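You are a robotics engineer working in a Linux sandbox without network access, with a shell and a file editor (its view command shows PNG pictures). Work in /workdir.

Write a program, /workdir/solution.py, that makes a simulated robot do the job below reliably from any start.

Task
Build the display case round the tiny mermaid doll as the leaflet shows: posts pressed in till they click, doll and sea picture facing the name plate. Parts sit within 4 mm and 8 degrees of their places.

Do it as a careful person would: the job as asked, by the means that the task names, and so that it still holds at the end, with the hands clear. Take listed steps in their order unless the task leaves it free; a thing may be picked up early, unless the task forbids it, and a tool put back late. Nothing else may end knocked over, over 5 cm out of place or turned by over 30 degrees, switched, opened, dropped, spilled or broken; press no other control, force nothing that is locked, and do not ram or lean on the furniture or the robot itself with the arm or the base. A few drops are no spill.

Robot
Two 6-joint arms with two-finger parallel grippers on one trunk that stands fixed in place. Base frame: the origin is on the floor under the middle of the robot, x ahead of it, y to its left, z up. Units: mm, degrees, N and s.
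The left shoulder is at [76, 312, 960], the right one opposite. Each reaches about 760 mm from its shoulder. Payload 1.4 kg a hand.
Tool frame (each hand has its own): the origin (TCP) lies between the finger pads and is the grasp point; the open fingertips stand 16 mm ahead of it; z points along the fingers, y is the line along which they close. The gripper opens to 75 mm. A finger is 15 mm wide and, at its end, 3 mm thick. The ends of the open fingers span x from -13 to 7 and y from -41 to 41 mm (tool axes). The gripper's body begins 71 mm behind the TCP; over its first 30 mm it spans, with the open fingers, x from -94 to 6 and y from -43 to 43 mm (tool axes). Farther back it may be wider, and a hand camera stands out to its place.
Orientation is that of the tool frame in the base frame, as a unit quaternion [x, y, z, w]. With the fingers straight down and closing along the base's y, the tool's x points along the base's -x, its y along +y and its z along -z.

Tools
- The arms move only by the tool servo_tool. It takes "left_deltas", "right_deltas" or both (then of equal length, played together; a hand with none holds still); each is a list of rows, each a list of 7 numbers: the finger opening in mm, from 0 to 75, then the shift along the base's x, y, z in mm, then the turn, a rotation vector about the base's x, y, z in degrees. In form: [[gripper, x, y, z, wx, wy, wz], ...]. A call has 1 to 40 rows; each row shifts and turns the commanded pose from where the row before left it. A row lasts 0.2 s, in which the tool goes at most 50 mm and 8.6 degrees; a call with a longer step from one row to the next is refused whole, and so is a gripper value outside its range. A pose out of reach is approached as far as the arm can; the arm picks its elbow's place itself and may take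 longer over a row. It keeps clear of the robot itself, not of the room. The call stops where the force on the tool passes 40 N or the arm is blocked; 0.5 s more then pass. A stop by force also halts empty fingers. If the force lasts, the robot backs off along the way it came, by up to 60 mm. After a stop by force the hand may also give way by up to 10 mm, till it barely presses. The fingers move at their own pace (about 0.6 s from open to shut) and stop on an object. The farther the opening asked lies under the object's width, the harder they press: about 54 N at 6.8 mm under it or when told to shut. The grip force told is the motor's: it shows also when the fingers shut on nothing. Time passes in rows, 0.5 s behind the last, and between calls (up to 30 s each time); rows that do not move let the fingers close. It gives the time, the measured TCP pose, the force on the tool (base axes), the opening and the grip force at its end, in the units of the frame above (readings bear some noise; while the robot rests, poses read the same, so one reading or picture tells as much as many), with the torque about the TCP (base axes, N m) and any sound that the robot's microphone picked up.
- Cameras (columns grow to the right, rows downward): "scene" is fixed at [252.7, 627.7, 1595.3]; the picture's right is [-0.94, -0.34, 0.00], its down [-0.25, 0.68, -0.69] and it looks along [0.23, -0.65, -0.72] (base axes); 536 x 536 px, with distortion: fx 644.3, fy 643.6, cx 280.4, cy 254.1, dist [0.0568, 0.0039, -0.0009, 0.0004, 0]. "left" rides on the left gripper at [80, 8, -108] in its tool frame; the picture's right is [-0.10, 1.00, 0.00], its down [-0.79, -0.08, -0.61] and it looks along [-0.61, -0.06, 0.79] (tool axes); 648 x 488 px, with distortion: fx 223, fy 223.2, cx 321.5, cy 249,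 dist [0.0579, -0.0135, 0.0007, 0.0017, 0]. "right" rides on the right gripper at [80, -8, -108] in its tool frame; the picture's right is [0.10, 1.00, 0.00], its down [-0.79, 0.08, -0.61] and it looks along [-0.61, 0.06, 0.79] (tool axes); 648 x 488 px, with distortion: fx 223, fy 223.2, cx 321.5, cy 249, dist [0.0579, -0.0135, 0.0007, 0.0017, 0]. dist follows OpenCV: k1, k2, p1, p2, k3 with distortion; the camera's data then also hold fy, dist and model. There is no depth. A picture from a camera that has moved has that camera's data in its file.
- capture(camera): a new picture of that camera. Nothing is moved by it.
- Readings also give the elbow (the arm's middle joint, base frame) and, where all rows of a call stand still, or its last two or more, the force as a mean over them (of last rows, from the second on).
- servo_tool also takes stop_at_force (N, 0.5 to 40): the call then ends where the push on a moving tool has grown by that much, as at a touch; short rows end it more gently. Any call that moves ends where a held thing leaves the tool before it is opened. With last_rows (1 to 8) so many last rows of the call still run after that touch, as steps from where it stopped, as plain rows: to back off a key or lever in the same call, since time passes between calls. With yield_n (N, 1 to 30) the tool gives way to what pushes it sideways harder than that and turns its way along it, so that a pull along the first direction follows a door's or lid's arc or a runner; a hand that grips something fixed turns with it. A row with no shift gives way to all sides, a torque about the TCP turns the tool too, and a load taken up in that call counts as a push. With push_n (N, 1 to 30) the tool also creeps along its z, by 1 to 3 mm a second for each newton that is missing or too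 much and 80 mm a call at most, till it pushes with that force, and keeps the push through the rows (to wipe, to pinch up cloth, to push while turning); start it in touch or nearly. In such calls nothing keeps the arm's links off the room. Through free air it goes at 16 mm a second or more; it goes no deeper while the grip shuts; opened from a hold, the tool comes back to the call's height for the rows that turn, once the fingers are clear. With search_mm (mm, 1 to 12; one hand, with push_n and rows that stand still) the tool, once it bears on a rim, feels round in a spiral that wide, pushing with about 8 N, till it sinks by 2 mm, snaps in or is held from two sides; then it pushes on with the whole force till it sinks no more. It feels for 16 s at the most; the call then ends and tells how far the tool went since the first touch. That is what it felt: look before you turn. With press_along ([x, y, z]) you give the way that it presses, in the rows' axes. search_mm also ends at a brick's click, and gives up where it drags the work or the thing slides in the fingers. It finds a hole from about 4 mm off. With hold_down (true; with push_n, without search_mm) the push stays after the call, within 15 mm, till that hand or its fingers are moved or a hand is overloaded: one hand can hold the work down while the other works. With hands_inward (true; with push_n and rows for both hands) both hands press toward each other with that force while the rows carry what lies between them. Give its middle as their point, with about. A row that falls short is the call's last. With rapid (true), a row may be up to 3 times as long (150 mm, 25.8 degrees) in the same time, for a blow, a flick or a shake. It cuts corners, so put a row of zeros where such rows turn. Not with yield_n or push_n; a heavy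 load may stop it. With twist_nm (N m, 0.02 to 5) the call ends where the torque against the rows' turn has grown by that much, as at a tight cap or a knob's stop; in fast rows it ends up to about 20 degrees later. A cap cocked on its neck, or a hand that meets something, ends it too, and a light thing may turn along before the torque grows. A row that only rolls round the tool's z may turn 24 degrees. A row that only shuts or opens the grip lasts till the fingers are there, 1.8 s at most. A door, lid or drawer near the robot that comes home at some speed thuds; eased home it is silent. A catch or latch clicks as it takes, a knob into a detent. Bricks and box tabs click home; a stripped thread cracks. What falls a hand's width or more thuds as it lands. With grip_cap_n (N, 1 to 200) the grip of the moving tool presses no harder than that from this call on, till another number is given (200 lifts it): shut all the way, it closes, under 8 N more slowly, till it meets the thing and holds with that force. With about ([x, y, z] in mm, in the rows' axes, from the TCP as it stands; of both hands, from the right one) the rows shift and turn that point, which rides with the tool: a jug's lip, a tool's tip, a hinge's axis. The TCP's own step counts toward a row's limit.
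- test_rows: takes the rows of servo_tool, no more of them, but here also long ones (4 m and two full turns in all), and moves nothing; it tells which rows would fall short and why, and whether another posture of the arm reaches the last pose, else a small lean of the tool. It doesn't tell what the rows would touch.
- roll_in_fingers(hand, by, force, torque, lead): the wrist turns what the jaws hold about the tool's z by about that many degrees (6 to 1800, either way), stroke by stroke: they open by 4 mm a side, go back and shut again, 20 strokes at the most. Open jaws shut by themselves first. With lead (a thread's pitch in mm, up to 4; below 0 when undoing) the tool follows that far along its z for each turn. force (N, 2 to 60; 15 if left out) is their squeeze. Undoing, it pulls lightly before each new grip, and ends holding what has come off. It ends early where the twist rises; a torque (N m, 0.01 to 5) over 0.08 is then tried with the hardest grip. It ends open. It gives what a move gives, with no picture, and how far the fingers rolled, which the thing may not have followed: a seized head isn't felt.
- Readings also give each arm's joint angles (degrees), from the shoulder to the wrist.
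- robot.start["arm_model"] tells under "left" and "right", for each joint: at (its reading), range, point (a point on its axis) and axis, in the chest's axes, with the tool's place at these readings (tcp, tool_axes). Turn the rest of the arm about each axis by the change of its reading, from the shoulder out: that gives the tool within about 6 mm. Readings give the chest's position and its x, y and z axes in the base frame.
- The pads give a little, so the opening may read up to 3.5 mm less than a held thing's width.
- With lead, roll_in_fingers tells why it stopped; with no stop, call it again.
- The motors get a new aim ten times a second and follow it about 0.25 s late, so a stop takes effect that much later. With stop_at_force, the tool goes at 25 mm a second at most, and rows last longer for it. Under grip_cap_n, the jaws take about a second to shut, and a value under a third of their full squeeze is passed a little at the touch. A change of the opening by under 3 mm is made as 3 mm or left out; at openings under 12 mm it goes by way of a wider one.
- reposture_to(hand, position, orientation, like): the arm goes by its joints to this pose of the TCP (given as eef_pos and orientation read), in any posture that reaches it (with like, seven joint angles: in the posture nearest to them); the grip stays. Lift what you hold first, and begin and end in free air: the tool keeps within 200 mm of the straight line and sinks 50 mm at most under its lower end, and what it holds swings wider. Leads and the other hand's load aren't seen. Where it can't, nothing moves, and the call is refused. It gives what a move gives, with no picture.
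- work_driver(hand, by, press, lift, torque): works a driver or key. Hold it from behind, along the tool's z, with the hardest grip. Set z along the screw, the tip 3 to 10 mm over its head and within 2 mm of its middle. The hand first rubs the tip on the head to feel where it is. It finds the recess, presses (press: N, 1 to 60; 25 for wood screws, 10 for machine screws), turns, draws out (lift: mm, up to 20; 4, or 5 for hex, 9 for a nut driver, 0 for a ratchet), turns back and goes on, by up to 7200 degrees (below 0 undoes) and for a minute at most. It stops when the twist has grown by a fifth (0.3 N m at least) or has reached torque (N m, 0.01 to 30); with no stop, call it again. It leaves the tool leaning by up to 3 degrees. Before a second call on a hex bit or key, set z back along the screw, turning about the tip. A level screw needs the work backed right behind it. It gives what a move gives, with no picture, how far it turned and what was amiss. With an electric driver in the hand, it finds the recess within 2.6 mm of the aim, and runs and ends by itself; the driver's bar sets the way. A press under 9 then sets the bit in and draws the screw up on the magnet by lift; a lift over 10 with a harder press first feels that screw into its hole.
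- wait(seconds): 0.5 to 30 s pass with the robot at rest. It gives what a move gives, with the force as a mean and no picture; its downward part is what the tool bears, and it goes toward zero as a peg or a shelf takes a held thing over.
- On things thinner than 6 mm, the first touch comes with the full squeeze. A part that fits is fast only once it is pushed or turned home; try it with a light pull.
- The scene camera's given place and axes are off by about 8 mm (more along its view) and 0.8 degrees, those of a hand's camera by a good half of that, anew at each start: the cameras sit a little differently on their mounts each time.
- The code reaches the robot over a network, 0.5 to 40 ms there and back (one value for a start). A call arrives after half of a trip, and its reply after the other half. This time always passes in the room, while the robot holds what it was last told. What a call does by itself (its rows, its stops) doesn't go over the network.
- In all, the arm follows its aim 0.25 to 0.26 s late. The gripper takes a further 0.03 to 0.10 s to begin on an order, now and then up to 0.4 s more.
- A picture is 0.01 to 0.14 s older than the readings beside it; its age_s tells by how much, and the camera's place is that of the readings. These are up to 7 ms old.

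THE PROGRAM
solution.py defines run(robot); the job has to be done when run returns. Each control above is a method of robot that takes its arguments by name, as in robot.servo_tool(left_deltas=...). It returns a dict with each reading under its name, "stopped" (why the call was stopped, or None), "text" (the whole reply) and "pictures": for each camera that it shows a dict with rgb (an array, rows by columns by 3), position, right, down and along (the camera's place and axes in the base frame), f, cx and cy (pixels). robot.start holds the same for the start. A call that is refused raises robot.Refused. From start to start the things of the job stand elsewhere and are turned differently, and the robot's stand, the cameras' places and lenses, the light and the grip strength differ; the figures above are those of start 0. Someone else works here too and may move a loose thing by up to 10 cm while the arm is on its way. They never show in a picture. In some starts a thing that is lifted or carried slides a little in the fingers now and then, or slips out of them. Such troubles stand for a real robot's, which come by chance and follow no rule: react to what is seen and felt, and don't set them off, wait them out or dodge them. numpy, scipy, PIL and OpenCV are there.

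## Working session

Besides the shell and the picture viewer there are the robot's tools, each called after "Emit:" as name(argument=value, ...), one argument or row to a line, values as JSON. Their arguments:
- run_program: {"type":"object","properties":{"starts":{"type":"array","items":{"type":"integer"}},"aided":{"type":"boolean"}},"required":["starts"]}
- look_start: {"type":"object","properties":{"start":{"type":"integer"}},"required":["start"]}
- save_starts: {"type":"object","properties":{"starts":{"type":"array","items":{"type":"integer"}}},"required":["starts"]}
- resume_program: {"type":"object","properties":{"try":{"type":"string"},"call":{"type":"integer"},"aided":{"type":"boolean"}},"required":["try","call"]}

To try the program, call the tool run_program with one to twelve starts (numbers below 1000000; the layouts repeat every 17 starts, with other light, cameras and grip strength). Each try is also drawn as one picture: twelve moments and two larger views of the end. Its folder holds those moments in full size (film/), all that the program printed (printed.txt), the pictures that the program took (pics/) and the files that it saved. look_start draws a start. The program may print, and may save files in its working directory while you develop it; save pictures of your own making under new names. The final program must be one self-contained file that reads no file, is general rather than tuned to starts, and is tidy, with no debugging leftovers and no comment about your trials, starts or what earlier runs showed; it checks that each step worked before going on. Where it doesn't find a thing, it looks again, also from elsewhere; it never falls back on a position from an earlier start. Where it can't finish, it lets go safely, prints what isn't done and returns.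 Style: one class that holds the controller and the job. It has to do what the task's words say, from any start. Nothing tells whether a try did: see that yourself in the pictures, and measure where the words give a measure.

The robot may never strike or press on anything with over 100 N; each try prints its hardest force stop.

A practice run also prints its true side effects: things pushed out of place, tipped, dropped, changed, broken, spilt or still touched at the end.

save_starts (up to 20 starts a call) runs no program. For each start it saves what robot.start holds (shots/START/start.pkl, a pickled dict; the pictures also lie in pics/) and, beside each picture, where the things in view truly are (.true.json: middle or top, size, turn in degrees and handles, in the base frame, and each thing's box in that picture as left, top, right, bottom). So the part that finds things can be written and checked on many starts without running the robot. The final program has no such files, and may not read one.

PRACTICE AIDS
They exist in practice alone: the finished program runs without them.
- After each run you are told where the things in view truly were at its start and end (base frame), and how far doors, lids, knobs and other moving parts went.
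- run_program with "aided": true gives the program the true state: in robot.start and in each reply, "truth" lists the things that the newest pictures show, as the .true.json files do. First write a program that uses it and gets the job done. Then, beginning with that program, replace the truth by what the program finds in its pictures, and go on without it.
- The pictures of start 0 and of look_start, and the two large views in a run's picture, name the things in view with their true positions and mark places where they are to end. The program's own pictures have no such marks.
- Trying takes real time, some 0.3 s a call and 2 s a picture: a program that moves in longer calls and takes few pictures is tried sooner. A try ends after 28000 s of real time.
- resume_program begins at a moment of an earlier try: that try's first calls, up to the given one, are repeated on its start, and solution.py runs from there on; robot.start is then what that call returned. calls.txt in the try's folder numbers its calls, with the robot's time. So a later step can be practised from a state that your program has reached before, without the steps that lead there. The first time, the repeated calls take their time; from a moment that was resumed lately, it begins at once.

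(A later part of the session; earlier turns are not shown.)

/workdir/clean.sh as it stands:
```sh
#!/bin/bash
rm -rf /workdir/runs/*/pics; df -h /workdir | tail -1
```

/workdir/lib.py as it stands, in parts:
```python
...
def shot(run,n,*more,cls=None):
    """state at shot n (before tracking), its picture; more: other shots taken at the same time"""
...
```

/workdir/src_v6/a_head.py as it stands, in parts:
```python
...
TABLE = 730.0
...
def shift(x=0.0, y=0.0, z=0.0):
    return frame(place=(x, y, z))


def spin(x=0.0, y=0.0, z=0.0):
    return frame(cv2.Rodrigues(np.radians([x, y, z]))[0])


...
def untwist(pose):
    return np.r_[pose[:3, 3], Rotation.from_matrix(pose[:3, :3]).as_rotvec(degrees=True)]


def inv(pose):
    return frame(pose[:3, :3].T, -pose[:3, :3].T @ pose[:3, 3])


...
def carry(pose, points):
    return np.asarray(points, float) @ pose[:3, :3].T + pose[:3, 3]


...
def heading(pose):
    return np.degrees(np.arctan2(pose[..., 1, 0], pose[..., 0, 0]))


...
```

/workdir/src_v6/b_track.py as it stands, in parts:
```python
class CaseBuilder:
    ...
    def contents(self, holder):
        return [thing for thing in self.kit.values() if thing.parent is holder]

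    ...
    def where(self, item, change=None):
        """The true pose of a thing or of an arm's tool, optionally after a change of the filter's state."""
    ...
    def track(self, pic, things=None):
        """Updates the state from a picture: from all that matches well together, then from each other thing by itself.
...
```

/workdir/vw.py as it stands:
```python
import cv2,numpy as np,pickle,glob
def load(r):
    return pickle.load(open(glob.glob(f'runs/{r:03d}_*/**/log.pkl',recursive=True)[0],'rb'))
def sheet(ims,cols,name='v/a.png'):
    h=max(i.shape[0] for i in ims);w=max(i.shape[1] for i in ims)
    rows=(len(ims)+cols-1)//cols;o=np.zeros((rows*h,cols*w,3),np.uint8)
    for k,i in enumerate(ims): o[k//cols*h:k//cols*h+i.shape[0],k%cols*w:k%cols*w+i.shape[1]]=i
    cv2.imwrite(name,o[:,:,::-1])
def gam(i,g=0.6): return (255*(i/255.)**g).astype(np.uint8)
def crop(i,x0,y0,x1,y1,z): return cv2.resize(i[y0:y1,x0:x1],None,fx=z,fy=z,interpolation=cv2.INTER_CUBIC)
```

Emit:
run_program(
  starts=[51,52,53,54,55,56],
  aided=true,
)

```text
start 51: the program ran to its end; ended at 718 s after 657 calls; force stops 1, the hardest at 44 N; side effects: none; picture: runs/032_start51/film.png
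truly, at the start (base frame, mm): case plinth middle [434.0, 11.0, 741.0], turned -99.0 degrees; sea backdrop middle [563.0, 155.0, 791.0], turned -97.0 degrees; clear pane middle [518.0, 160.0, 791.0], turned -97.0 degrees; clear pane middle [474.0, 165.0, 791.0], turned -97.0 degrees; clear pane middle [429.0, 171.0, 791.0], turned -97.0 degrees; tiny mermaid doll middle [354.0, -130.0, 778.0], turned -67.0 degrees; case lid middle [612.0, -113.0, 749.0], turned -99.0 degrees; grooved post middle [452.0, -93.0, 800.0], turned -89.0 degrees; grooved post middle [508.0, -92.0, 800.0], turned -89.0 degrees; grooved post middle [453.0, -137.0, 800.0], turned -89.0 degrees; grooved post middle [509.0, -136.0, 800.0], turned -89.0 degrees; post block middle [480.0, -115.0, 739.0], turned -89.0 degrees; photo printer middle [579.0, 487.0, 783.0], turned -9.0 degrees; closed laptop middle [550.0, 393.0, 738.0], turned -9.0 degrees; slotted block middle [496.0, 163.0, 740.0], turned -97.0 degrees
truly, at the end (base frame, mm): case plinth middle [434.0, 11.0, 741.0], turned -99.0 degrees; sea backdrop middle [483.0, 3.0, 808.0], turned -99.0 degrees; clear pane middle [442.0, 60.0, 808.0], turned -9.0 degrees; clear pane middle [385.0, 19.0, 808.0], turned -99.0 degrees; case lid middle [435.0, 12.0, 880.0], turned -99.0 degrees; grooved post middle [491.0, 52.0, 804.0], turned -9.0 degrees; grooved post middle [377.0, -31.0, 804.0], turned -99.0 degrees; grooved post middle [392.0, 68.0, 804.0], turned -98.0 degrees; photo printer middle [579.0, 487.0, 783.0], turned -9.0 degrees; closed laptop middle [550.0, 393.0, 738.0], turned -9.0 degrees
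The display case is built.
VERDICT PASS

start 52: the program ran to its end; ended at 817 s after 773 calls; force stops 0; side effects: none; picture: runs/032_start52/film.png
truly, at the start (base frame, mm): case plinth middle [434.0, 82.0, 741.0], turned -99.0 degrees; sea backdrop middle [563.0, 211.0, 791.0], turned -110.0 degrees; clear pane middle [521.0, 227.0, 791.0], turned -110.0 degrees; clear pane middle [479.0, 243.0, 791.0], turned -110.0 degrees; clear pane middle [437.0, 258.0, 791.0], turned -110.0 degrees; tiny mermaid doll middle [359.0, -36.0, 778.0], turned -67.0 degrees; case lid middle [612.0, -35.0, 749.0], turned -97.0 degrees; grooved post middle [438.0, -32.0, 800.0], turned -99.0 degrees; grooved post middle [493.0, -41.0, 800.0], turned -99.0 degrees; grooved post middle [431.0, -76.0, 800.0], turned -99.0 degrees; grooved post middle [486.0, -85.0, 800.0], turned -99.0 degrees; slotted block middle [500.0, 235.0, 740.0], turned -110.0 degrees; post block middle [462.0, -59.0, 739.0], turned -99.0 degrees; closed laptop middle [550.0, 464.0, 738.0], turned -9.0 degrees
truly, at the end (base frame, mm): case plinth middle [434.0, 82.0, 741.0], turned -99.0 degrees; sea backdrop middle [484.0, 74.0, 808.0], turned -99.0 degrees; clear pane middle [442.0, 131.0, 808.0], turned -10.0 degrees; tiny mermaid doll middle [434.0, 82.0, 794.0], turned -100.0 degrees; case lid middle [434.0, 82.0, 880.0], turned -99.0 degrees; grooved post middle [491.0, 123.0, 804.0], turned -9.0 degrees; grooved post middle [392.0, 139.0, 804.0], turned -99.0 degrees; photo printer middle [579.0, 558.0, 783.0], turned -9.0 degrees; closed laptop middle [550.0, 464.0, 738.0], turned -9.0 degrees
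The display case is built.
VERDICT PASS

start 53: the program ran to its end; ended at 576 s after 521 calls; force stops 0; side effects: none; picture: runs/032_start53/film.png
truly, at the start (base frame, mm): case plinth middle [399.0, 264.0, 741.0], turned -54.0 degrees; sea backdrop middle [417.0, 474.0, 791.0], turned -58.0 degrees; clear pane middle [379.0, 450.0, 791.0], turned -58.0 degrees; clear pane middle [341.0, 426.0, 791.0], turned -58.0 degrees; clear pane middle [303.0, 402.0, 791.0], turned -58.0 degrees; tiny mermaid doll middle [418.0, 121.0, 778.0], turned -97.0 degrees; case lid middle [612.0, 303.0, 749.0], turned -54.0 degrees; grooved post middle [495.0, 209.0, 800.0], turned -79.0 degrees; grooved post middle [550.0, 219.0, 800.0], turned -79.0 degrees; grooved post middle [503.0, 166.0, 800.0], turned -79.0 degrees; grooved post middle [558.0, 176.0, 800.0], turned -79.0 degrees; slotted block middle [360.0, 438.0, 740.0], turned -58.0 degrees; post block middle [526.0, 193.0, 739.0], turned -79.0 degrees; closed laptop middle [211.0, 616.0, 738.0], turned 36.0 degrees; photo printer middle [165.0, 704.0, 783.0], turned 36.0 degrees; display case leaflet middle [716.0, 522.0, 863.0], turned -57.0 degrees
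truly, at the end (base frame, mm): case plinth middle [399.0, 264.0, 741.0], turned -54.0 degrees; sea backdrop middle [439.0, 293.0, 808.0], turned -54.0 degrees; clear pane middle [370.0, 305.0, 808.0], turned 36.0 degrees; clear pane middle [429.0, 224.0, 808.0], turned 36.0 degrees; clear pane middle [359.0, 234.0, 808.0], turned -54.0 degrees; tiny mermaid doll middle [399.0, 264.0, 794.0], turned -54.0 degrees; case lid middle [400.0, 264.0, 880.0], turned -54.0 degrees; grooved post middle [469.0, 253.0, 804.0], turned -54.0 degrees; grooved post middle [329.0, 275.0, 804.0], turned -54.0 degrees; grooved post middle [410.0, 334.0, 804.0], turned 36.0 degrees; grooved post middle [388.0, 194.0, 804.0], turned -144.0 degrees; slotted block middle [360.0, 438.0, 740.0], turned -58.0 degrees; closed laptop middle [211.0, 616.0, 738.0], turned 36.0 degrees; photo printer middle [165.0, 704.0, 783.0], turned 36.0 degrees
The display case is built.
VERDICT PASS

start 54: the program ran to its end; ended at 723 s after 651 calls; force stops 0; side effects: none; picture: runs/032_start54/film.png
truly, at the start (base frame, mm): case plinth middle [434.0, -60.0, 741.0], turned -99.0 degrees; sea backdrop middle [598.0, 68.0, 791.0], turned -103.0 degrees; clear pane middle [554.0, 78.0, 791.0], turned -103.0 degrees; clear pane middle [511.0, 88.0, 791.0], turned -103.0 degrees; clear pane middle [467.0, 98.0, 791.0], turned -103.0 degrees; tiny mermaid doll middle [354.0, -174.0, 778.0], turned 112.0 degrees; case lid middle [612.0, -183.0, 749.0], turned -99.0 degrees; grooved post middle [438.0, -174.0, 800.0], turned -99.0 degrees; grooved post middle [493.0, -183.0, 800.0], turned -99.0 degrees; grooved post middle [431.0, -217.0, 800.0], turned -99.0 degrees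; grooved post middle [486.0, -226.0, 800.0], turned -99.0 degrees; post block middle [462.0, -200.0, 739.0], turned -99.0 degrees; photo printer middle [579.0, 416.0, 783.0], turned -9.0 degrees; closed laptop middle [550.0, 322.0, 738.0], turned -9.0 degrees; slotted block middle [533.0, 83.0, 740.0], turned -103.0 degrees
truly, at the end (base frame, mm): case plinth middle [434.0, -60.0, 741.0], turned -99.0 degrees; sea backdrop middle [484.0, -68.0, 808.0], turned -99.0 degrees; clear pane middle [442.0, -11.0, 808.0], turned -9.0 degrees; clear pane middle [385.0, -52.0, 808.0], turned -99.0 degrees; tiny mermaid doll middle [434.0, -60.0, 794.0], turned -98.0 degrees; case lid middle [434.0, -59.0, 880.0], turned -99.0 degrees; grooved post middle [392.0, -3.0, 804.0], turned -98.0 degrees; grooved post middle [491.0, -18.0, 804.0], turned 171.0 degrees; grooved post middle [377.0, -102.0, 804.0], turned -99.0 degrees; photo printer middle [579.0, 416.0, 783.0], turned -9.0 degrees; closed laptop middle [550.0, 322.0, 738.0], turned -9.0 degrees
The display case is built.
VERDICT PASS

start 55: the program ran to its end; ended at 700 s after 642 calls; force stops 1, the hardest at 42 N; side effects: none; picture: runs/032_start55/film.png
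truly, at the start (base frame, mm): case plinth middle [434.0, 82.0, 741.0], turned -99.0 degrees; sea backdrop middle [624.0, 211.0, 791.0], turned -103.0 degrees; clear pane middle [580.0, 221.0, 791.0], turned -103.0 degrees; clear pane middle [536.0, 231.0, 791.0], turned -103.0 degrees; clear pane middle [493.0, 241.0, 791.0], turned -103.0 degrees; tiny mermaid doll middle [363.0, -43.0, 778.0], turned -69.0 degrees; case lid middle [608.0, -35.0, 749.0], turned -104.0 degrees; grooved post middle [445.0, -21.0, 800.0], turned -131.0 degrees; grooved post middle [487.0, -57.0, 800.0], turned -131.0 degrees; grooved post middle [416.0, -54.0, 800.0], turned -131.0 degrees; grooved post middle [459.0, -91.0, 800.0], turned -131.0 degrees; closed laptop middle [550.0, 464.0, 738.0], turned -9.0 degrees; photo printer middle [579.0, 558.0, 783.0], turned -9.0 degrees
truly, at the end (base frame, mm): case plinth middle [434.0, 82.0, 741.0], turned -99.0 degrees; sea backdrop middle [483.0, 75.0, 808.0], turned -99.0 degrees; clear pane middle [441.0, 131.0, 808.0], turned -9.0 degrees; clear pane middle [385.0, 90.0, 808.0], turned 81.0 degrees; tiny mermaid doll middle [434.0, 82.0, 794.0], turned -100.0 degrees; case lid middle [435.0, 83.0, 880.0], turned -99.0 degrees; grooved post middle [377.0, 40.0, 804.0], turned -99.0 degrees; grooved post middle [491.0, 123.0, 804.0], turned -99.0 degrees; grooved post middle [392.0, 139.0, 804.0], turned -99.0 degrees; photo printer middle [579.0, 558.0, 783.0], turned -9.0 degrees; closed laptop middle [550.0, 464.0, 738.0], turned -9.0 degrees
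The display case is built.
VERDICT PASS

start 56: the program ran to its end; ended at 795 s after 712 calls; force stops 0; side effects: none; picture: runs/032_start56/film.png
truly, at the start (base frame, mm): case plinth middle [434.0, 11.0, 741.0], turned -99.0 degrees; sea backdrop middle [539.0, 147.0, 791.0], turned -99.0 degrees; clear pane middle [494.0, 154.0, 791.0], turned -99.0 degrees; clear pane middle [450.0, 161.0, 791.0], turned -99.0 degrees; clear pane middle [406.0, 168.0, 791.0], turned -99.0 degrees; tiny mermaid doll middle [609.0, 84.0, 778.0], turned -170.0 degrees; case lid middle [612.0, -113.0, 749.0], turned -99.0 degrees; grooved post middle [440.0, -90.0, 800.0], turned -94.0 degrees; grooved post middle [496.0, -94.0, 800.0], turned -94.0 degrees; grooved post middle [437.0, -134.0, 800.0], turned -94.0 degrees; grooved post middle [493.0, -138.0, 800.0], turned -94.0 degrees; slotted block middle [472.0, 158.0, 740.0], turned -99.0 degrees; closed laptop middle [550.0, 393.0, 738.0], turned -9.0 degrees; post block middle [466.0, -114.0, 739.0], turned -94.0 degrees; photo printer middle [579.0, 487.0, 783.0], turned -9.0 degrees
truly, at the end (base frame, mm): case plinth middle [434.0, 11.0, 741.0], turned -99.0 degrees; clear pane middle [384.0, 18.0, 808.0], turned -99.0 degrees; case lid middle [435.0, 11.0, 880.0], turned -99.0 degrees; grooved post middle [377.0, -31.0, 804.0], turned -99.0 degrees; grooved post middle [392.0, 68.0, 804.0], turned -99.0 degrees; photo printer middle [579.0, 487.0, 783.0], turned -9.0 degrees; closed laptop middle [550.0, 393.0, 738.0], turned -9.0 degrees
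The display case is built.
VERDICT PASS
```

```bash
cd /workdir && ./clean.sh; python3 sm.py 032 | grep -v ': [LP]*S[LV]*$' | cut -c1-400
```

```text
/dev/vda        252G   12G   70G  15% /
## runs/032_start51
??? [left hand out of reach, approached as far as the arm can: row 18] ?????c??c??c??c?
sea backdrop 198.3: PLLRLLPLSV
left pane 430.4: PsSV
front pane 575.1: L [stopped in row 12 (left hand): the force on the tool passed its l] prLPLooLRPLSV
lid 663.4: LP?SV
   END 717.8 10
   
   VERDICT PASS
   
## runs/032_start52
????????c??c??c??cL?
sea backdrop 197.0: ---------PLLLLLRLLLLPLLLSV
doll 317.4: LPLLsSV
right front post 457.2: PLLsSV
left pane 537.9: LPoLLLLLLLSV
front pane 656.7: PRPoLoLSV
lid 749.3: PL?SV
   END 816.4 10
   
   VERDICT PASS
   
## runs/032_start53
???????c??c??c??c?
lid 526.0: P?SV
   END 576.0 10
   
   VERDICT PASS
   
## runs/032_start54
??????c??c??c??c?
sea backdrop 160.7: ------LPLLLLLLLLooLoLoLooLLRLLPLLSV
right front post 370.6: LPLsSV
left pane 436.1: PoLoLSLV
right pane 492.0: LP?SV
front pane 561.9: PLLLRLLPLLLLLSV
lid 658.3: LP?LSV
   END 722.5 10
   
   VERDICT PASS
   
## runs/032_start55
??? [left hand out of reach, approached as far as the arm can: row 17] ?????c?o?co?o?co?o?c?
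sea backdrop 190.0: ---------LPLLLLRLPSV
front pane 541.5:  [stopped in row 13 (left hand): the force on the tool passed its l] prLPRPSV
   END 699.7 10
   
   VERDICT PASS
   
## runs/032_start56
??????cL?oo?c??c??c??c?
left back post 88.6: P?LLSV
right back post 144.2: LPLLLLLLLLsLLLLLLSLLV
sea backdrop 228.5: LPLLLLLRLPLLSV
doll 320.0: LLPLLLsLSLV
left pane 495.0: LLPoooLLSV
right pane 554.0: LPLooL?LL?LLLs?LLLLLLLLLLLSLLV
front pane 649.2: LoLooPooLRPoLSV
lid 739.7: LP?LSV
   END 794.9 10
   
   VERDICT PASS
   
```

```bash
cd /workdir && for s in 51 55; do echo == $s; awk '/===== front pane/{f=1} f{print; n++} n>34{exit}' runs/032_start$s/log.txt | cut -c1-260; done
```

```text
== 51
===== front pane 575.1
choose((pane 0),plinth,[  0. -50.  22.]y0) -> [pane 0 left az-0 ln30 x0 z98 rooms [24. 21.] clear 20 worth -4.5] cpu0 
choose((pane 0),None,[430.4 168.  734.8]y-98) -> [pane 0 left az-0 ln30 x-32 z45 rooms [31. 22.] clear 8 worth -7.1] cpu0 
viewpoint(right,<(4, 3)>,<dict>,((<(7, 284, 3)>,<(284,)>)),[ 0.99 -0.13 -0.09],pane 0) -> (0.00,[ 376.9 -185.4  970. ]y-105) cpu0 
route(left,[  8.76  18.07 104.55  59.92  59.68 -84.99]) -> <(19, 6)> cpu0 
   #521 t=581.4 l n=21 p=[374.  202.1 892. ] lag=[-3.8  4.2 -6.6 -0.8  2.   0. ] F=[-0.7 -0.5  1.6] w=20.2
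  track l200 plinth:81 doll:75 lid:99 rack:97 post0:74 post1:63 post3:79 pane0:82 pane1:66 backdrop:71 
  track r201 plinth:70 doll:62 lid:100 rack:90 block:72 post0:89 post1:56 post2:82 post3:44 pane0:29 pane1:97 pane2:72 backdrop:53 LOOSE:plinth[ 1  1  0  0  0 -1] 
find_moved(rack,(pic200,pic201)) -> True cpu0 
   #524 t=582.7 l n=2 p=[374.8 203.8 891.2] lag=[-3.5  3.9 -5.9 -1.   1.8 -0. ] F=[-2.3 -1.2  2.5] w=20.2
   #525 t=586.0 l n=14 p=[374.5 202.4 865.7] lag=[0. 0. 0. 0. 0. 0.] F=[-2.4 -0.4  4.8] w=19.8
TEXT stopped in row 12 (left hand): the force on the tool passed its limit at 44 N (the readings are from after the stop); the commanded pose is now the measured one stopped in row 12 (left hand): the force on the tool passed its limit at 44 N (the readings ar
   #526 t=586.7 l n=1 p=[373.7 202.5 865.7] lag=[ 0.5  0.  -0.3  0.  -0.  -0.1] F=[-1.4  0.9  4.9] w=19.8
   #527 t=590.1 l n=14 p=[374.5 203.9 973.2] lag=[-0.6 -0.7 14.6 -0.4 -1.2  0.1] F=[-0.4  0.6 -2.9] w=20.2
pick() -> False cpu1 astray [  3.1 -61.3  -5.4   0.1  -0.3   3.2]
slide_rack([498.3 159.1 730. ]y-97) -> False cpu1 
arrange_rack((pane 0),[  0. -50.  22.]y0) -> False cpu2 
choose((pane 0),plinth,[  0. -50.  22.]y0) -> [pane 0 left az-0 ln30 x0 z98 rooms [24. 21.] clear 20 worth -7.6] cpu0 
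choose((pane 0),None,[430.4 168.1 734.8]y-98) -> [pane 0 left az-0 ln30 x-32 z45 rooms [31. 22.] clear 9 worth -10.0] cpu0 
viewpoint(right,<(4, 3)>,<dict>,((<(7, 284, 3)>,<(284,)>)),[ 0.99 -0.13 -0.09],pane 0) -> (0.00,[284.4  32.1 949.2]y-135) cpu0 
route(right,[ 58.05   5.91 110.36  27.45  97.81  10.49]) -> <(13, 6)> cpu0 
   #528 t=594.3 r n=15 p=[284.9  26.5 943.5] lag=[ 4.6 11.   6.3  1.3 -1.  -0.3] F=[-2.8 -6.1 -1.7] w=74.9
route(left,[  8.75  17.98 104.66  59.8   59.69 -85.  ]) -> <(3, 6)> cpu0 
   #529 t=596.0 l n=6 p=[377.4 205.  888.1] lag=[-2.6  1.2 -4.8 -0.1  0.6 -0.3] F=[0.7 1.2 2.1] w=20.2
  track l202 plinth:82 doll:78 lid:100 rack:98 post0:72 post1:64 post3:74 pane0:94 pane1:63 backdrop:68 
  track r203 plinth:89 doll:82 lid:100 rack:95 block:60 post0:89 post1:53 post2:89 post3:36 pane0:91 pane1:93 pane2:90 backdrop:89 
find_moved(rack,(pic202,pic203)) -> True cpu0 
   #533 t=600.2 l n=13 p=[372.7 205.9 779.7] lag=[-1.5 -1.8 -7.6 -0.7  0.2  0. ] F=[0.5 0.4 5.7] w=19.8
  track l204 plinth:92 lid:98 rack:87 post3:77 pane0:74 LOOSE:pane 0[0 1 0 8 0 0] 
   #535 t=601.2 l n=2 p=[375.1 205.2 780.3] lag=[ 2.9 -4.   5.2 -0.9 -1.9 -1.2] F=[ 5.5  1.3 -2. ] w=20.2
   #536 t=602.2 l n=2 p=[373.5 205.1 780.8] lag=[ 2.9 -1.   4.5  0.3 -1.9 -1.1] F=[ 6.   2.1 -1.8] w=20.2
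   #537 t=603.1 l n=2 p=[372.2 204.9 780.7] lag=[ 0.8 -0.7  4.1  0.3 -1.3  0.1] F=[ 6.5  1.6 -2.3] w=20.2
   #538 t=604.0 l n=2 p=[370.5 205.1 780.6] lag=[ 1.6 -0.4  3.9  0.4 -1.2  0. ] F=[ 5.6  1.7 -2.1] w=20.2
   #539 t=605.0 l n=2 p=[371.1 205.3 780.7] lag=[ 1.6 -0.2  3.5  0.4 -1.4  0.1] F=[ 6.2  1.2 -2.1] w=20.2
   #540 t=605.9 l n=1 p=[372.5 205.1 781.2] lag=[ 0.5  0.   3.6  0.5 -0.8 -0. ] F=[ 5.8  2.1 -0.1] w=2.2
== 55
===== front pane 541.5
choose((pane 0),plinth,[  0. -50.  22.]y0) -> [pane 0 left az180 ln25 x0 z98 rooms [13. 17.] clear 15 worth -7.3] cpu0 
choose((pane 0),None,[493.6 234.5 735.1]y-104) -> [pane 0 left az-0 ln20 x32 z57 rooms [31. 11.] clear 9 worth -11.4] cpu0 
viewpoint(right,<(4, 3)>,<dict>,((<(6, 284, 3)>,<(284,)>)),[ 0.97 -0.23 -0.08],pane 0) -> (0.00,[ 375.2 -115.6  971.6]y-104) cpu0 
route(left,[ 12.79  18.24 103.44  60.09  69.61 -81.84]) -> <(15, 6)> cpu0 
   #485 t=546.7 l n=17 p=[375.  210.4 893. ] lag=[-2.8  0.2  3.2 -1.  -0.2 -0.6] F=[ 6.8 -1.7  0.2] w=20.0
  track l199 plinth:81 doll:73 lid:96 rack:94 post0:70 post2:81 post3:81 pane0:82 pane2:76 backdrop:97 
  track r200 plinth:82 doll:77 lid:99 rack:92 block:97 post0:61 post1:75 post2:48 post3:98 pane0:27 pane1:75 pane2:90 backdrop:72 
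find_moved(rack,(pic199,pic200)) -> True cpu0 
   #488 t=550.1 l n=13 p=[377.9 208.6 864.6] lag=[0. 0. 0. 0. 0. 0.] F=[-1.7  0.1  6.7] w=20.0
TEXT stopped in row 13 (left hand): the force on the tool passed its limit at 42 N (the readings are from after the stop); the commanded pose is now the measured one stopped in row 13 (left hand): the force on the tool passed its limit at 42 N (the readings ar
   #489 t=550.8 l n=1 p=[377.7 208.6 865.2] lag=[ 0.6 -0.4 -0.5  0.  -0.2 -0. ] F=[-2.8  2.1  6.1] w=20.0
   #490 t=553.9 l n=13 p=[376.9 209.4 956.5] lag=[ 1.  -1.  18.9 -0.5 -1.7  0.1] F=[-1.2  0.5 -2.7] w=20.0
pick() -> False cpu1 astray [  19.7 -116.7   -9.4   -0.    -0.7    8.4]
slide_rack([560.1 218.8 730. ]y-103) -> False cpu1 
arrange_rack((pane 0),[  0. -50.  22.]y0) -> False cpu1 
choose((pane 0),plinth,[  0. -50.  22.]y0) -> [pane 0 left az180 ln25 x0 z98 rooms [13. 17.] clear 15 worth -10.3] cpu0 
choose((pane 0),plinth,[  0. -50.  22.]y0) -> [pane 0 left az180 ln25 x0 z98 rooms [16. 17.] clear 17 worth -9.6] cpu0 
choose((pane 0),plinth,[  0. -50.  22.]y0) -> [pane 0 left az-0 ln30 x0 z98 rooms [10. 20.] clear 20 worth -9.9] cpu0 
choose((pane 0),plinth,[  0. -50.  22.]y0) -> [pane 0 left az180 ln25 x0 z98 rooms [18. 17.] clear 17 worth -9.3] cpu0 
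choose((pane 0),plinth,[  0. -50.  22.]y0) -> [pane 0 left az-0 ln30 x0 z98 rooms [16. 20.] clear 20 worth -8.5] cpu0 
choose((pane 0),None,[493.7 234.6 735.1]y-104) -> [pane 0 left az-0 ln20 x32 z57 rooms [31. 11.] clear 9 worth -14.5] cpu0 
viewpoint(right,<(4, 3)>,<dict>,((<(6, 284, 3)>,<(284,)>)),[ 0.97 -0.24 -0.08],pane 0) -> (0.00,[ 375.3 -116.   971.2]y-105) cpu0 
route(left,[ 12.77  18.29 103.39  60.16  69.61 -81.91]) -> <(3, 6)> cpu0 
   #491 t=556.6 l n=6 p=[380.4 213.1 881.5] lag=[-3.9 -0.3  2.1  0.2  0.5 -0.7] F=[1.3 0.6 2.8] w=20.0
  track l201 plinth:87 doll:74 lid:97 rack:95 post0:66 post1:77 post2:83 post3:73 pane0:77 pane2:53 backdrop:94 LOOSE:pane 0[0 0 0 1 0 0] 
  track r202 plinth:81 doll:80 lid:99 rack:91 block:98 post0:58 post1:79 post2:50 post3:95 pane0:26 pane1:83 pane2:94 backdrop:72 
find_moved(rack,(pic201,pic202)) -> True cpu0 
   #495 t=558.7 l n=2 p=[378.3 212.4 887.5] lag=[-4.8 -2.8  3.4 -0.8  0.2 -0.7] F=[ 6.7 -0.1  0.6] w=20.0
   #496 t=561.6 l n=12 p=[377.5 210.9 791. ] lag=[-5.  -2.5 -6.5 -0.6  0.9 -0.3] F=[-0.1  0.1  3.1] w=20.0
  track l203 plinth:83 doll:100 lid:93 rack:78 post1:75 post2:70 pane0:25 
   #498 t=562.7 l n=1 p=[376.5 211.1 790.6] lag=[-5.1 -2.2 -6.4 -0.5  0.9 -0.4] F=[-0.5  1.1  3.2] w=1.9
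  track l204 plinth:82 doll:80 lid:93 rack:73 post0:59 post2:71 pane0:72 
  track r205 plinth:83 doll:79 lid:100 rack:93 block:100 post0:60 post1:80 post2:53 post3:97 pane1:81 pane2:100 backdrop:75 
pick() -> True cpu1 astray [  19.8 -116.2   -9.4    0.6   -0.6    8.4]
```

```bash
cd /workdir && cat lib.py ov.py | head -90
```

```text
import zlib,glob,pickle,os,sys,json,time
exec(''.join(open(f).read() for f in sorted(glob.glob('/workdir/src/[a-y]_*.py'))))
np.set_printoptions(precision=2, suppress=True, linewidth=200)
from vw import sheet,crop,gam
def rundir(r):
    return r if isinstance(r,str) and os.path.isdir(r) else sorted(glob.glob(f'/workdir/runs/{r}*' if isinstance(r,str) else f'/workdir/runs/{r:03d}_*'))[0]
def layout(s):
    T={}
    for c in ['scene','left','right']:
        for t in json.load(open(f'/workdir/shots/{s}/pics/000_{c}.true.json'))['things']:
            if t['name']!='doll': T.setdefault(t['name'],[]).append(t)
    return T
def offline(s,cls=None):
    st=pickle.load(open(f'/workdir/shots/{s}/start.pkl','rb')); b=(cls or CaseBuilder)(Record(start=st)); T=layout(s)
    P=lambda t: shift(*t['centre'][:2],TABLE)@spin(z=t['yaw']); g=lambda n:P(T[n][0]); k=b.kit
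    for n,p in dict(plinth=g('case plinth'),lid=g('case lid'),doll=g('tiny mermaid doll'),block=g('post block') if 'post block' in T else g('case plinth')@shift(134,50),rack=g('sea backdrop')@shift(0,-67.5)).items():
        b.stand(k[n],p,.3)
    for t in k.values(): t.front_known=True
    for a in b.arms:
        pic=picture(st['pictures'][a.name]); pic.arm=a; b.mask_hand(pic); a.view=pic
    return b
def gripinfo(g):
    z=g[:3,2]; az=np.degrees(np.arctan2(-g[0,1],g[1,1]))
    return f"az{az:.0f} ln{np.degrees(np.arctan2(z[0]*np.cos(np.radians(az))+z[1]*np.sin(np.radians(az)),-z[2])):.0f} x{g[0,3]:.0f} z{g[2,3]:.0f}"
def rawshot(run,n):
    d=open(f'{run}/shot{n:03d}.pkl','rb').read(); st,p=pickle.loads(d if d[0]==0x80 else zlib.decompress(d))
    if 'rgb' not in p: p['rgb']=cv2.imdecode(p.pop('png'),1)
    return st,p
def revive(p):
    pic=Record(**p); pic.soft=cv2.GaussianBlur(16*np.sqrt(pic.rgb.astype(np.float32)+4),(0,0),.5); pic.maps={}; pic.claimed=0*pic.masked
    return pic
def shot(run,n,*more,cls=None):
    """state at shot n (before tracking), its picture; more: other shots taken at the same time"""
    run=rundir(run); st,p=rawshot(run,n); b=(cls or CaseBuilder).__new__(cls or CaseBuilder); b.__dict__.update(st)
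    for a in b.arms: a.trail=getattr(a,'trail',np.zeros(6))
    for t in b.kit.values(): t.shape=SHAPES[t.kind]; t.tally=getattr(t,'tally',np.zeros((2,2)))
    pics=[revive(p)]
    for m in more:
        q=revive(rawshot(run,m)[1]); q.arm=b.arms[q.arm.side>0]; pics.append(q)
    return (b,*pics)
def overlay(b,pic,z=2,box=None,g=0.7,only=None):
    im=cv2.resize(gam(pic.rgb,g),None,fx=z,fy=z,interpolation=cv2.INTER_CUBIC)
    for tg in b.targets(pic,b.known()):
        if only is not None and tg.thing.name not in only: continue
        P=tg.pose_of(None); px=project(pic,carry(P,tg.edges[:,:3])); _,pl,st=edge_peaks(pic,P,tg.edges,1,tg.tinted)
        for p,ok in zip(px,((np.abs(pl)<.8)*trust(st)).max(1)>.25):
            cv2.circle(im,tuple(((p+.5)*z).astype(int)),1,(0,255,0) if ok else (255,0,0),-1)
    if box: im=im[box[1]*z:box[3]*z,box[0]*z:box[2]*z]
    return im
def devclass():
    src=open('/workdir/src/dev_base.py').read().replace("JLOG = open('joints.txt', 'w')","JLOG = open('/dev/null','w')").replace("LOG = open('log.txt', 'w')","LOG = sys.stdout"); exec(src,globals()); return Dev
def ck(run,name,cls=None):
    b=(cls or CaseBuilder).__new__(cls or CaseBuilder); b.__dict__.update(pickle.load(open(f'{rundir(run)}/ck_{name}.pkl','rb')))
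    for t in b.kit.values(): t.shape=SHAPES[t.kind]
    for a in b.arms: a.trail=getattr(a,'trail',np.zeros(6))
    return b
# ov.py RUN n [m] : track and overlay
from lib import *
r=sys.argv[1]; ns=[int(a) for a in sys.argv[2:]]
b,*pics=shot(r,*ns[::-1])
if not os.environ.get('NT'): [b.track(p) for p in pics]
print({t.name:' '.join(f'{m:.0f}/{n:.0f}' for n,m in t.tally) for t in b.kit.values() if t.tally.any()})
z=int(os.environ.get('Z',2)); box=eval(os.environ.get('BOX','None'))
sheet([overlay(b,p,z,box) for p in pics[::-1]],1 if not box else 2)
```

```bash
cd /workdir && cat > t46.py <<'E'
# t46.py RUN n... : truth of the panes in the rack against the belief
from lib import *
r=sys.argv[1]
for n in map(int,sys.argv[2:]):
    b,pic=shot(r,n); b.track(pic)
    T=pic.truth or []; rk=[t for t in T if t['name']=='slotted block']
    if not rk: print(n,'no rack'); continue
    R=shift(*rk[0]['centre'][:2],TABLE)@spin(z=rk[0]['yaw'])
    if abs(heading(inv(R)@b.where(b.kit['rack'])))>90: R=R@spin(z=180)
    out=[f"true{carry(inv(R),t['centre']).round(1)}t{t['tilt']}" for t in T if t['name'] in('clear pane','sea backdrop') and abs(carry(inv(R),t['centre'])[0])<15]
    bel=[f"{t.name}{carry(t.pose,(0,0,56.5)).round(1)}t{untwist(t.pose)[3]:.1f} sd{np.sqrt(b.cov[t.slot[3],t.slot[3]]):.2f} m{t.tally[int(pic.arm.side>0)]}" for t in b.contents(b.kit['rack'])[:1]]
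    print(n,pic.arm.name[0],*out[-1:],'|',*bel)
E
python3 t46.py 032_start51 $(seq 70 6 199) $(seq 199 212); python3 t46.py 032_start55 $(seq 196 212)
```

```text
70 r true[ -1.6 -63.3  61. ]t5 | pane 0[ -0.1 -63.9  61.1]t-4.3 sd0.10 m[116.    90.34]
76 r true[ -1.6 -63.3  61. ]t5 | pane 0[ -0.1 -64.   61.1]t-4.3 sd0.08 m[116.    92.43]
82 r true[ -1.6 -63.3  61. ]t5 | pane 0[ -0.2 -64.   61.1]t-4.4 sd0.08 m[116.  93.]
88 l true[ -1.6 -63.3  61. ]t5 | pane 0[ -0.2 -64.1  61.1]t-4.4 sd0.06 m[116.   102.58]
94 l true[ -1.6 -63.3  61. ]t5 | pane 0[ -0.2 -64.1  61.1]t-4.4 sd0.05 m[116.    82.97]
100 l true[ -1.6 -63.3  61. ]t5 | pane 0[ -0.2 -63.6  61.1]t-4.9 sd0.08 m[116.    95.89]
106 r true[ -1.6 -63.3  61. ]t5 | pane 0[ -0.2 -64.1  61.2]t-4.4 sd0.08 m[0. 0.]
112 r true[ -1.6 -63.3  61. ]t5 | pane 0[ -0.2 -63.1  61.1]t-5.6 sd0.30 m[61.   37.26]
118 r true[ -1.6 -63.3  61. ]t5 | pane 0[ -0.2 -63.3  61.1]t-5.3 sd0.15 m[101.    67.45]
124 l true[ -1.6 -63.3  61. ]t5 | pane 0[ -0.2 -63.3  61.1]t-5.3 sd0.15 m[105.    20.49]
130 l true[ -1.6 -63.3  61. ]t5 | pane 0[ -0.2 -63.3  61.1]t-5.3 sd0.15 m[105.   17.4]
136 l true[ -1.6 -63.3  61. ]t5 | pane 0[ -0.2 -63.3  61.1]t-5.3 sd0.15 m[112.    57.87]
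142 r true[ -1.6 -63.3  61. ]t5 | pane 0[ -0.2 -63.6  61.1]t-5.0 sd0.07 m[103.    61.15]
148 r true[ -1.6 -63.3  61. ]t5 | pane 0[ -0.2 -63.6  61.1]t-5.0 sd0.07 m[103.    61.93]
154 r true[ -1.6 -63.3  61. ]t5 | pane 0[ -0.2 -63.7  61.1]t-4.9 sd0.07 m[104.    58.32]
160 r true[ -1.6 -63.3  61. ]t5 | pane 0[ -0.2 -63.7  61.1]t-4.9 sd0.07 m[104.    53.25]
166 r true[ -1.6 -63.3  61. ]t5 | pane 0[ -0.2 -63.7  61.1]t-4.9 sd0.06 m[104.    59.26]
172 r true[ -1.6 -63.3  61. ]t5 | pane 0[ -0.2 -63.7  61.1]t-4.9 sd0.06 m[116.    31.51]
178 l true[ -1.6 -63.3  61. ]t5 | pane 0[ -0.2 -63.5  61.1]t-5.1 sd0.13 m[0. 0.]
184 l true[ -1.6 -63.3  61. ]t5 | pane 0[ -0.2 -63.5  61.1]t-5.1 sd0.12 m[0. 0.]
190 l true[ -1.6 -63.3  61. ]t5 | pane 0[ -0.2 -63.5  61.1]t-5.1 sd0.12 m[0. 0.]
196 l true[ -1.6 -63.3  61. ]t5 | pane 0[ -0.2 -63.5  61.1]t-5.1 sd0.12 m[0. 0.]
199 r true[ -1.6 -63.3  61. ]t5 | pane 0[ -0.2 -63.5  61.1]t-5.1 sd0.12 m[116.    28.22]
200 l true[ -1.6 -63.3  61. ]t5 | pane 0[ -0.2 -63.6  61.1]t-5.0 sd0.08 m[94.   76.87]
201 r true[ -1.6 -63.3  61. ]t5 | pane 0[ -0.2 -63.5  61.1]t-5.1 sd0.12 m[116.    42.14]
202 l true[ -0.6 -63.2  61. ]t5 | pane 0[ -0.2 -63.7  61.1]t-4.9 sd0.06 m[137.   129.45]
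203 r true[ -0.6 -63.2  61. ]t5 | pane 0[ -0.2 -63.6  61.1]t-5.0 sd0.08 m[116.   108.02]
204 l true[ -0.1 -70.2  61. ]t3 | pane 0[ -0.3 -70.2  61.2]t2.7 sd0.19 m[62.   45.76]
205 l true[ -0.2 -69.2  62. ]t2 | pane 0[ -0.3 -70.2  61.2]t2.7 sd0.90 m[0. 0.]
206 r true[ -0.2 -69.2  62. ]t2 | pane 0[ -0.3 -69.5  61.2]t1.9 sd0.31 m[55. 50.]
207 l true[  1.  -69.2  65. ]t2 | pane 0[ -0.3 -69.7  61.2]t2.0 sd0.28 m[0. 0.]
208 r true[  1.  -69.2  65. ]t2 | pane 0[ -0.2 -67.1  61.2]t-1.0 sd0.41 m[60.   47.83]
209 l true[  2.  -69.1  65. ]t2 | pane 0[ -0.2 -67.1  61.2]t-0.9 sd0.37 m[0. 0.]
210 r true[  2.  -69.1  65. ]t2 | pane 0[ -0.2 -67.1  61.2]t-0.9 sd0.37 m[61.   33.21]
211 l true[  1.3 -70.2  66. ]t3 | pane 0[ -0.2 -67.1  61.2]t-0.9 sd0.23 m[21. 17.]
212 r true[  1.3 -70.2  66. ]t3 | pane 0[ -0.2 -67.2  61.2]t-0.9 sd0.22 m[60.   38.23]
196 r true[  1.5 -64.1  61. ]t4 | pane 0[  0.2 -63.8  61.4]t-4.6 sd0.05 m[74.   32.54]
197 l true[  1.5 -64.1  61. ]t4 | pane 0[  0.2 -63.8  61.4]t-4.6 sd0.05 m[0. 0.]
198 r true[  1.5 -64.1  61. ]t4 | pane 0[  0.2 -63.8  61.4]t-4.6 sd0.05 m[75.   30.46]
199 l true[  1.5 -64.1  61. ]t4 | pane 0[  0.2 -63.7  61.4]t-4.6 sd0.05 m[107.    88.17]
200 r true[  1.5 -64.1  61. ]t4 | pane 0[  0.2 -63.8  61.4]t-4.6 sd0.05 m[75.   20.64]
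201 l true[  1.5 -64.1  61. ]t4 | pane 0[  0.1 -64.2  61.4]t-4.0 sd0.09 m[107.    81.87]
202 r true[  1.5 -64.1  61. ]t4 | pane 0[  0.2 -63.7  61.4]t-4.6 sd0.05 m[75.   24.91]
203 l true[  1.5 -64.1  61. ]t4 | pane 0[  0.2 -64.2  61.4]t-4.1 sd0.08 m[72.   18.18]
204 l true[  1.5 -64.1  61. ]t4 | pane 0[  0.1 -64.2  61.4]t-4.0 sd0.08 m[43.   30.77]
205 r true[  1.5 -64.1  61. ]t4 | pane 0[  0.2 -64.2  61.4]t-4.1 sd0.89 m[0. 0.]
206 l true[  1.6 -64.1  64. ]t4 | pane 0[  0.2 -64.2  61.4]t-4.1 sd0.06 m[44.  26.7]
207 r true[  1.6 -64.1  64. ]t4 | pane 0[  0.1 -64.2  61.4]t-4.1 sd0.08 m[0. 0.]
208 l true[  1.5 -63.1  64. ]t5 | pane 0[  0.2 -64.2  61.4]t-4.1 sd0.06 m[45.    5.75]
209 r true[  1.5 -63.1  64. ]t5 | pane 0[  0.2 -64.2  61.4]t-4.1 sd0.06 m[0. 0.]
210 l true[  2.6 -63.1  65. ]t4 | pane 0[  0.2 -64.2  61.4]t-4.1 sd0.06 m[44.   20.63]
211 r true[  2.6 -63.1  65. ]t4 | pane 0[  0.2 -64.2  61.4]t-4.1 sd0.06 m[0. 0.]
212 l true[  1.6 -63.2  65. ]t4 | pane 0[  0.2 -64.2  61.4]t-4.1 sd0.06 m[45.   20.54]
```

```bash
cd /workdir && Z=2 python3 ov.py 032_start51 200 201
```

```text
{'plinth': '111/141 81/116', 'doll': '94/128 76/124', 'lid': '119/120 94/94', 'rack': '313/324 149/167', 'block': '0/0 37/51', 'post 0': '54/75 31/35', 'post 1': '44/70 78/138', 'post 2': '0/0 115/138', 'post 3': '109/138 36/81', 'pane 0': '78/94 42/116', 'pane 1': '15/21 31/32', 'pane 2': '0/0 22/32', 'backdrop': '24/34 18/34'}
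```

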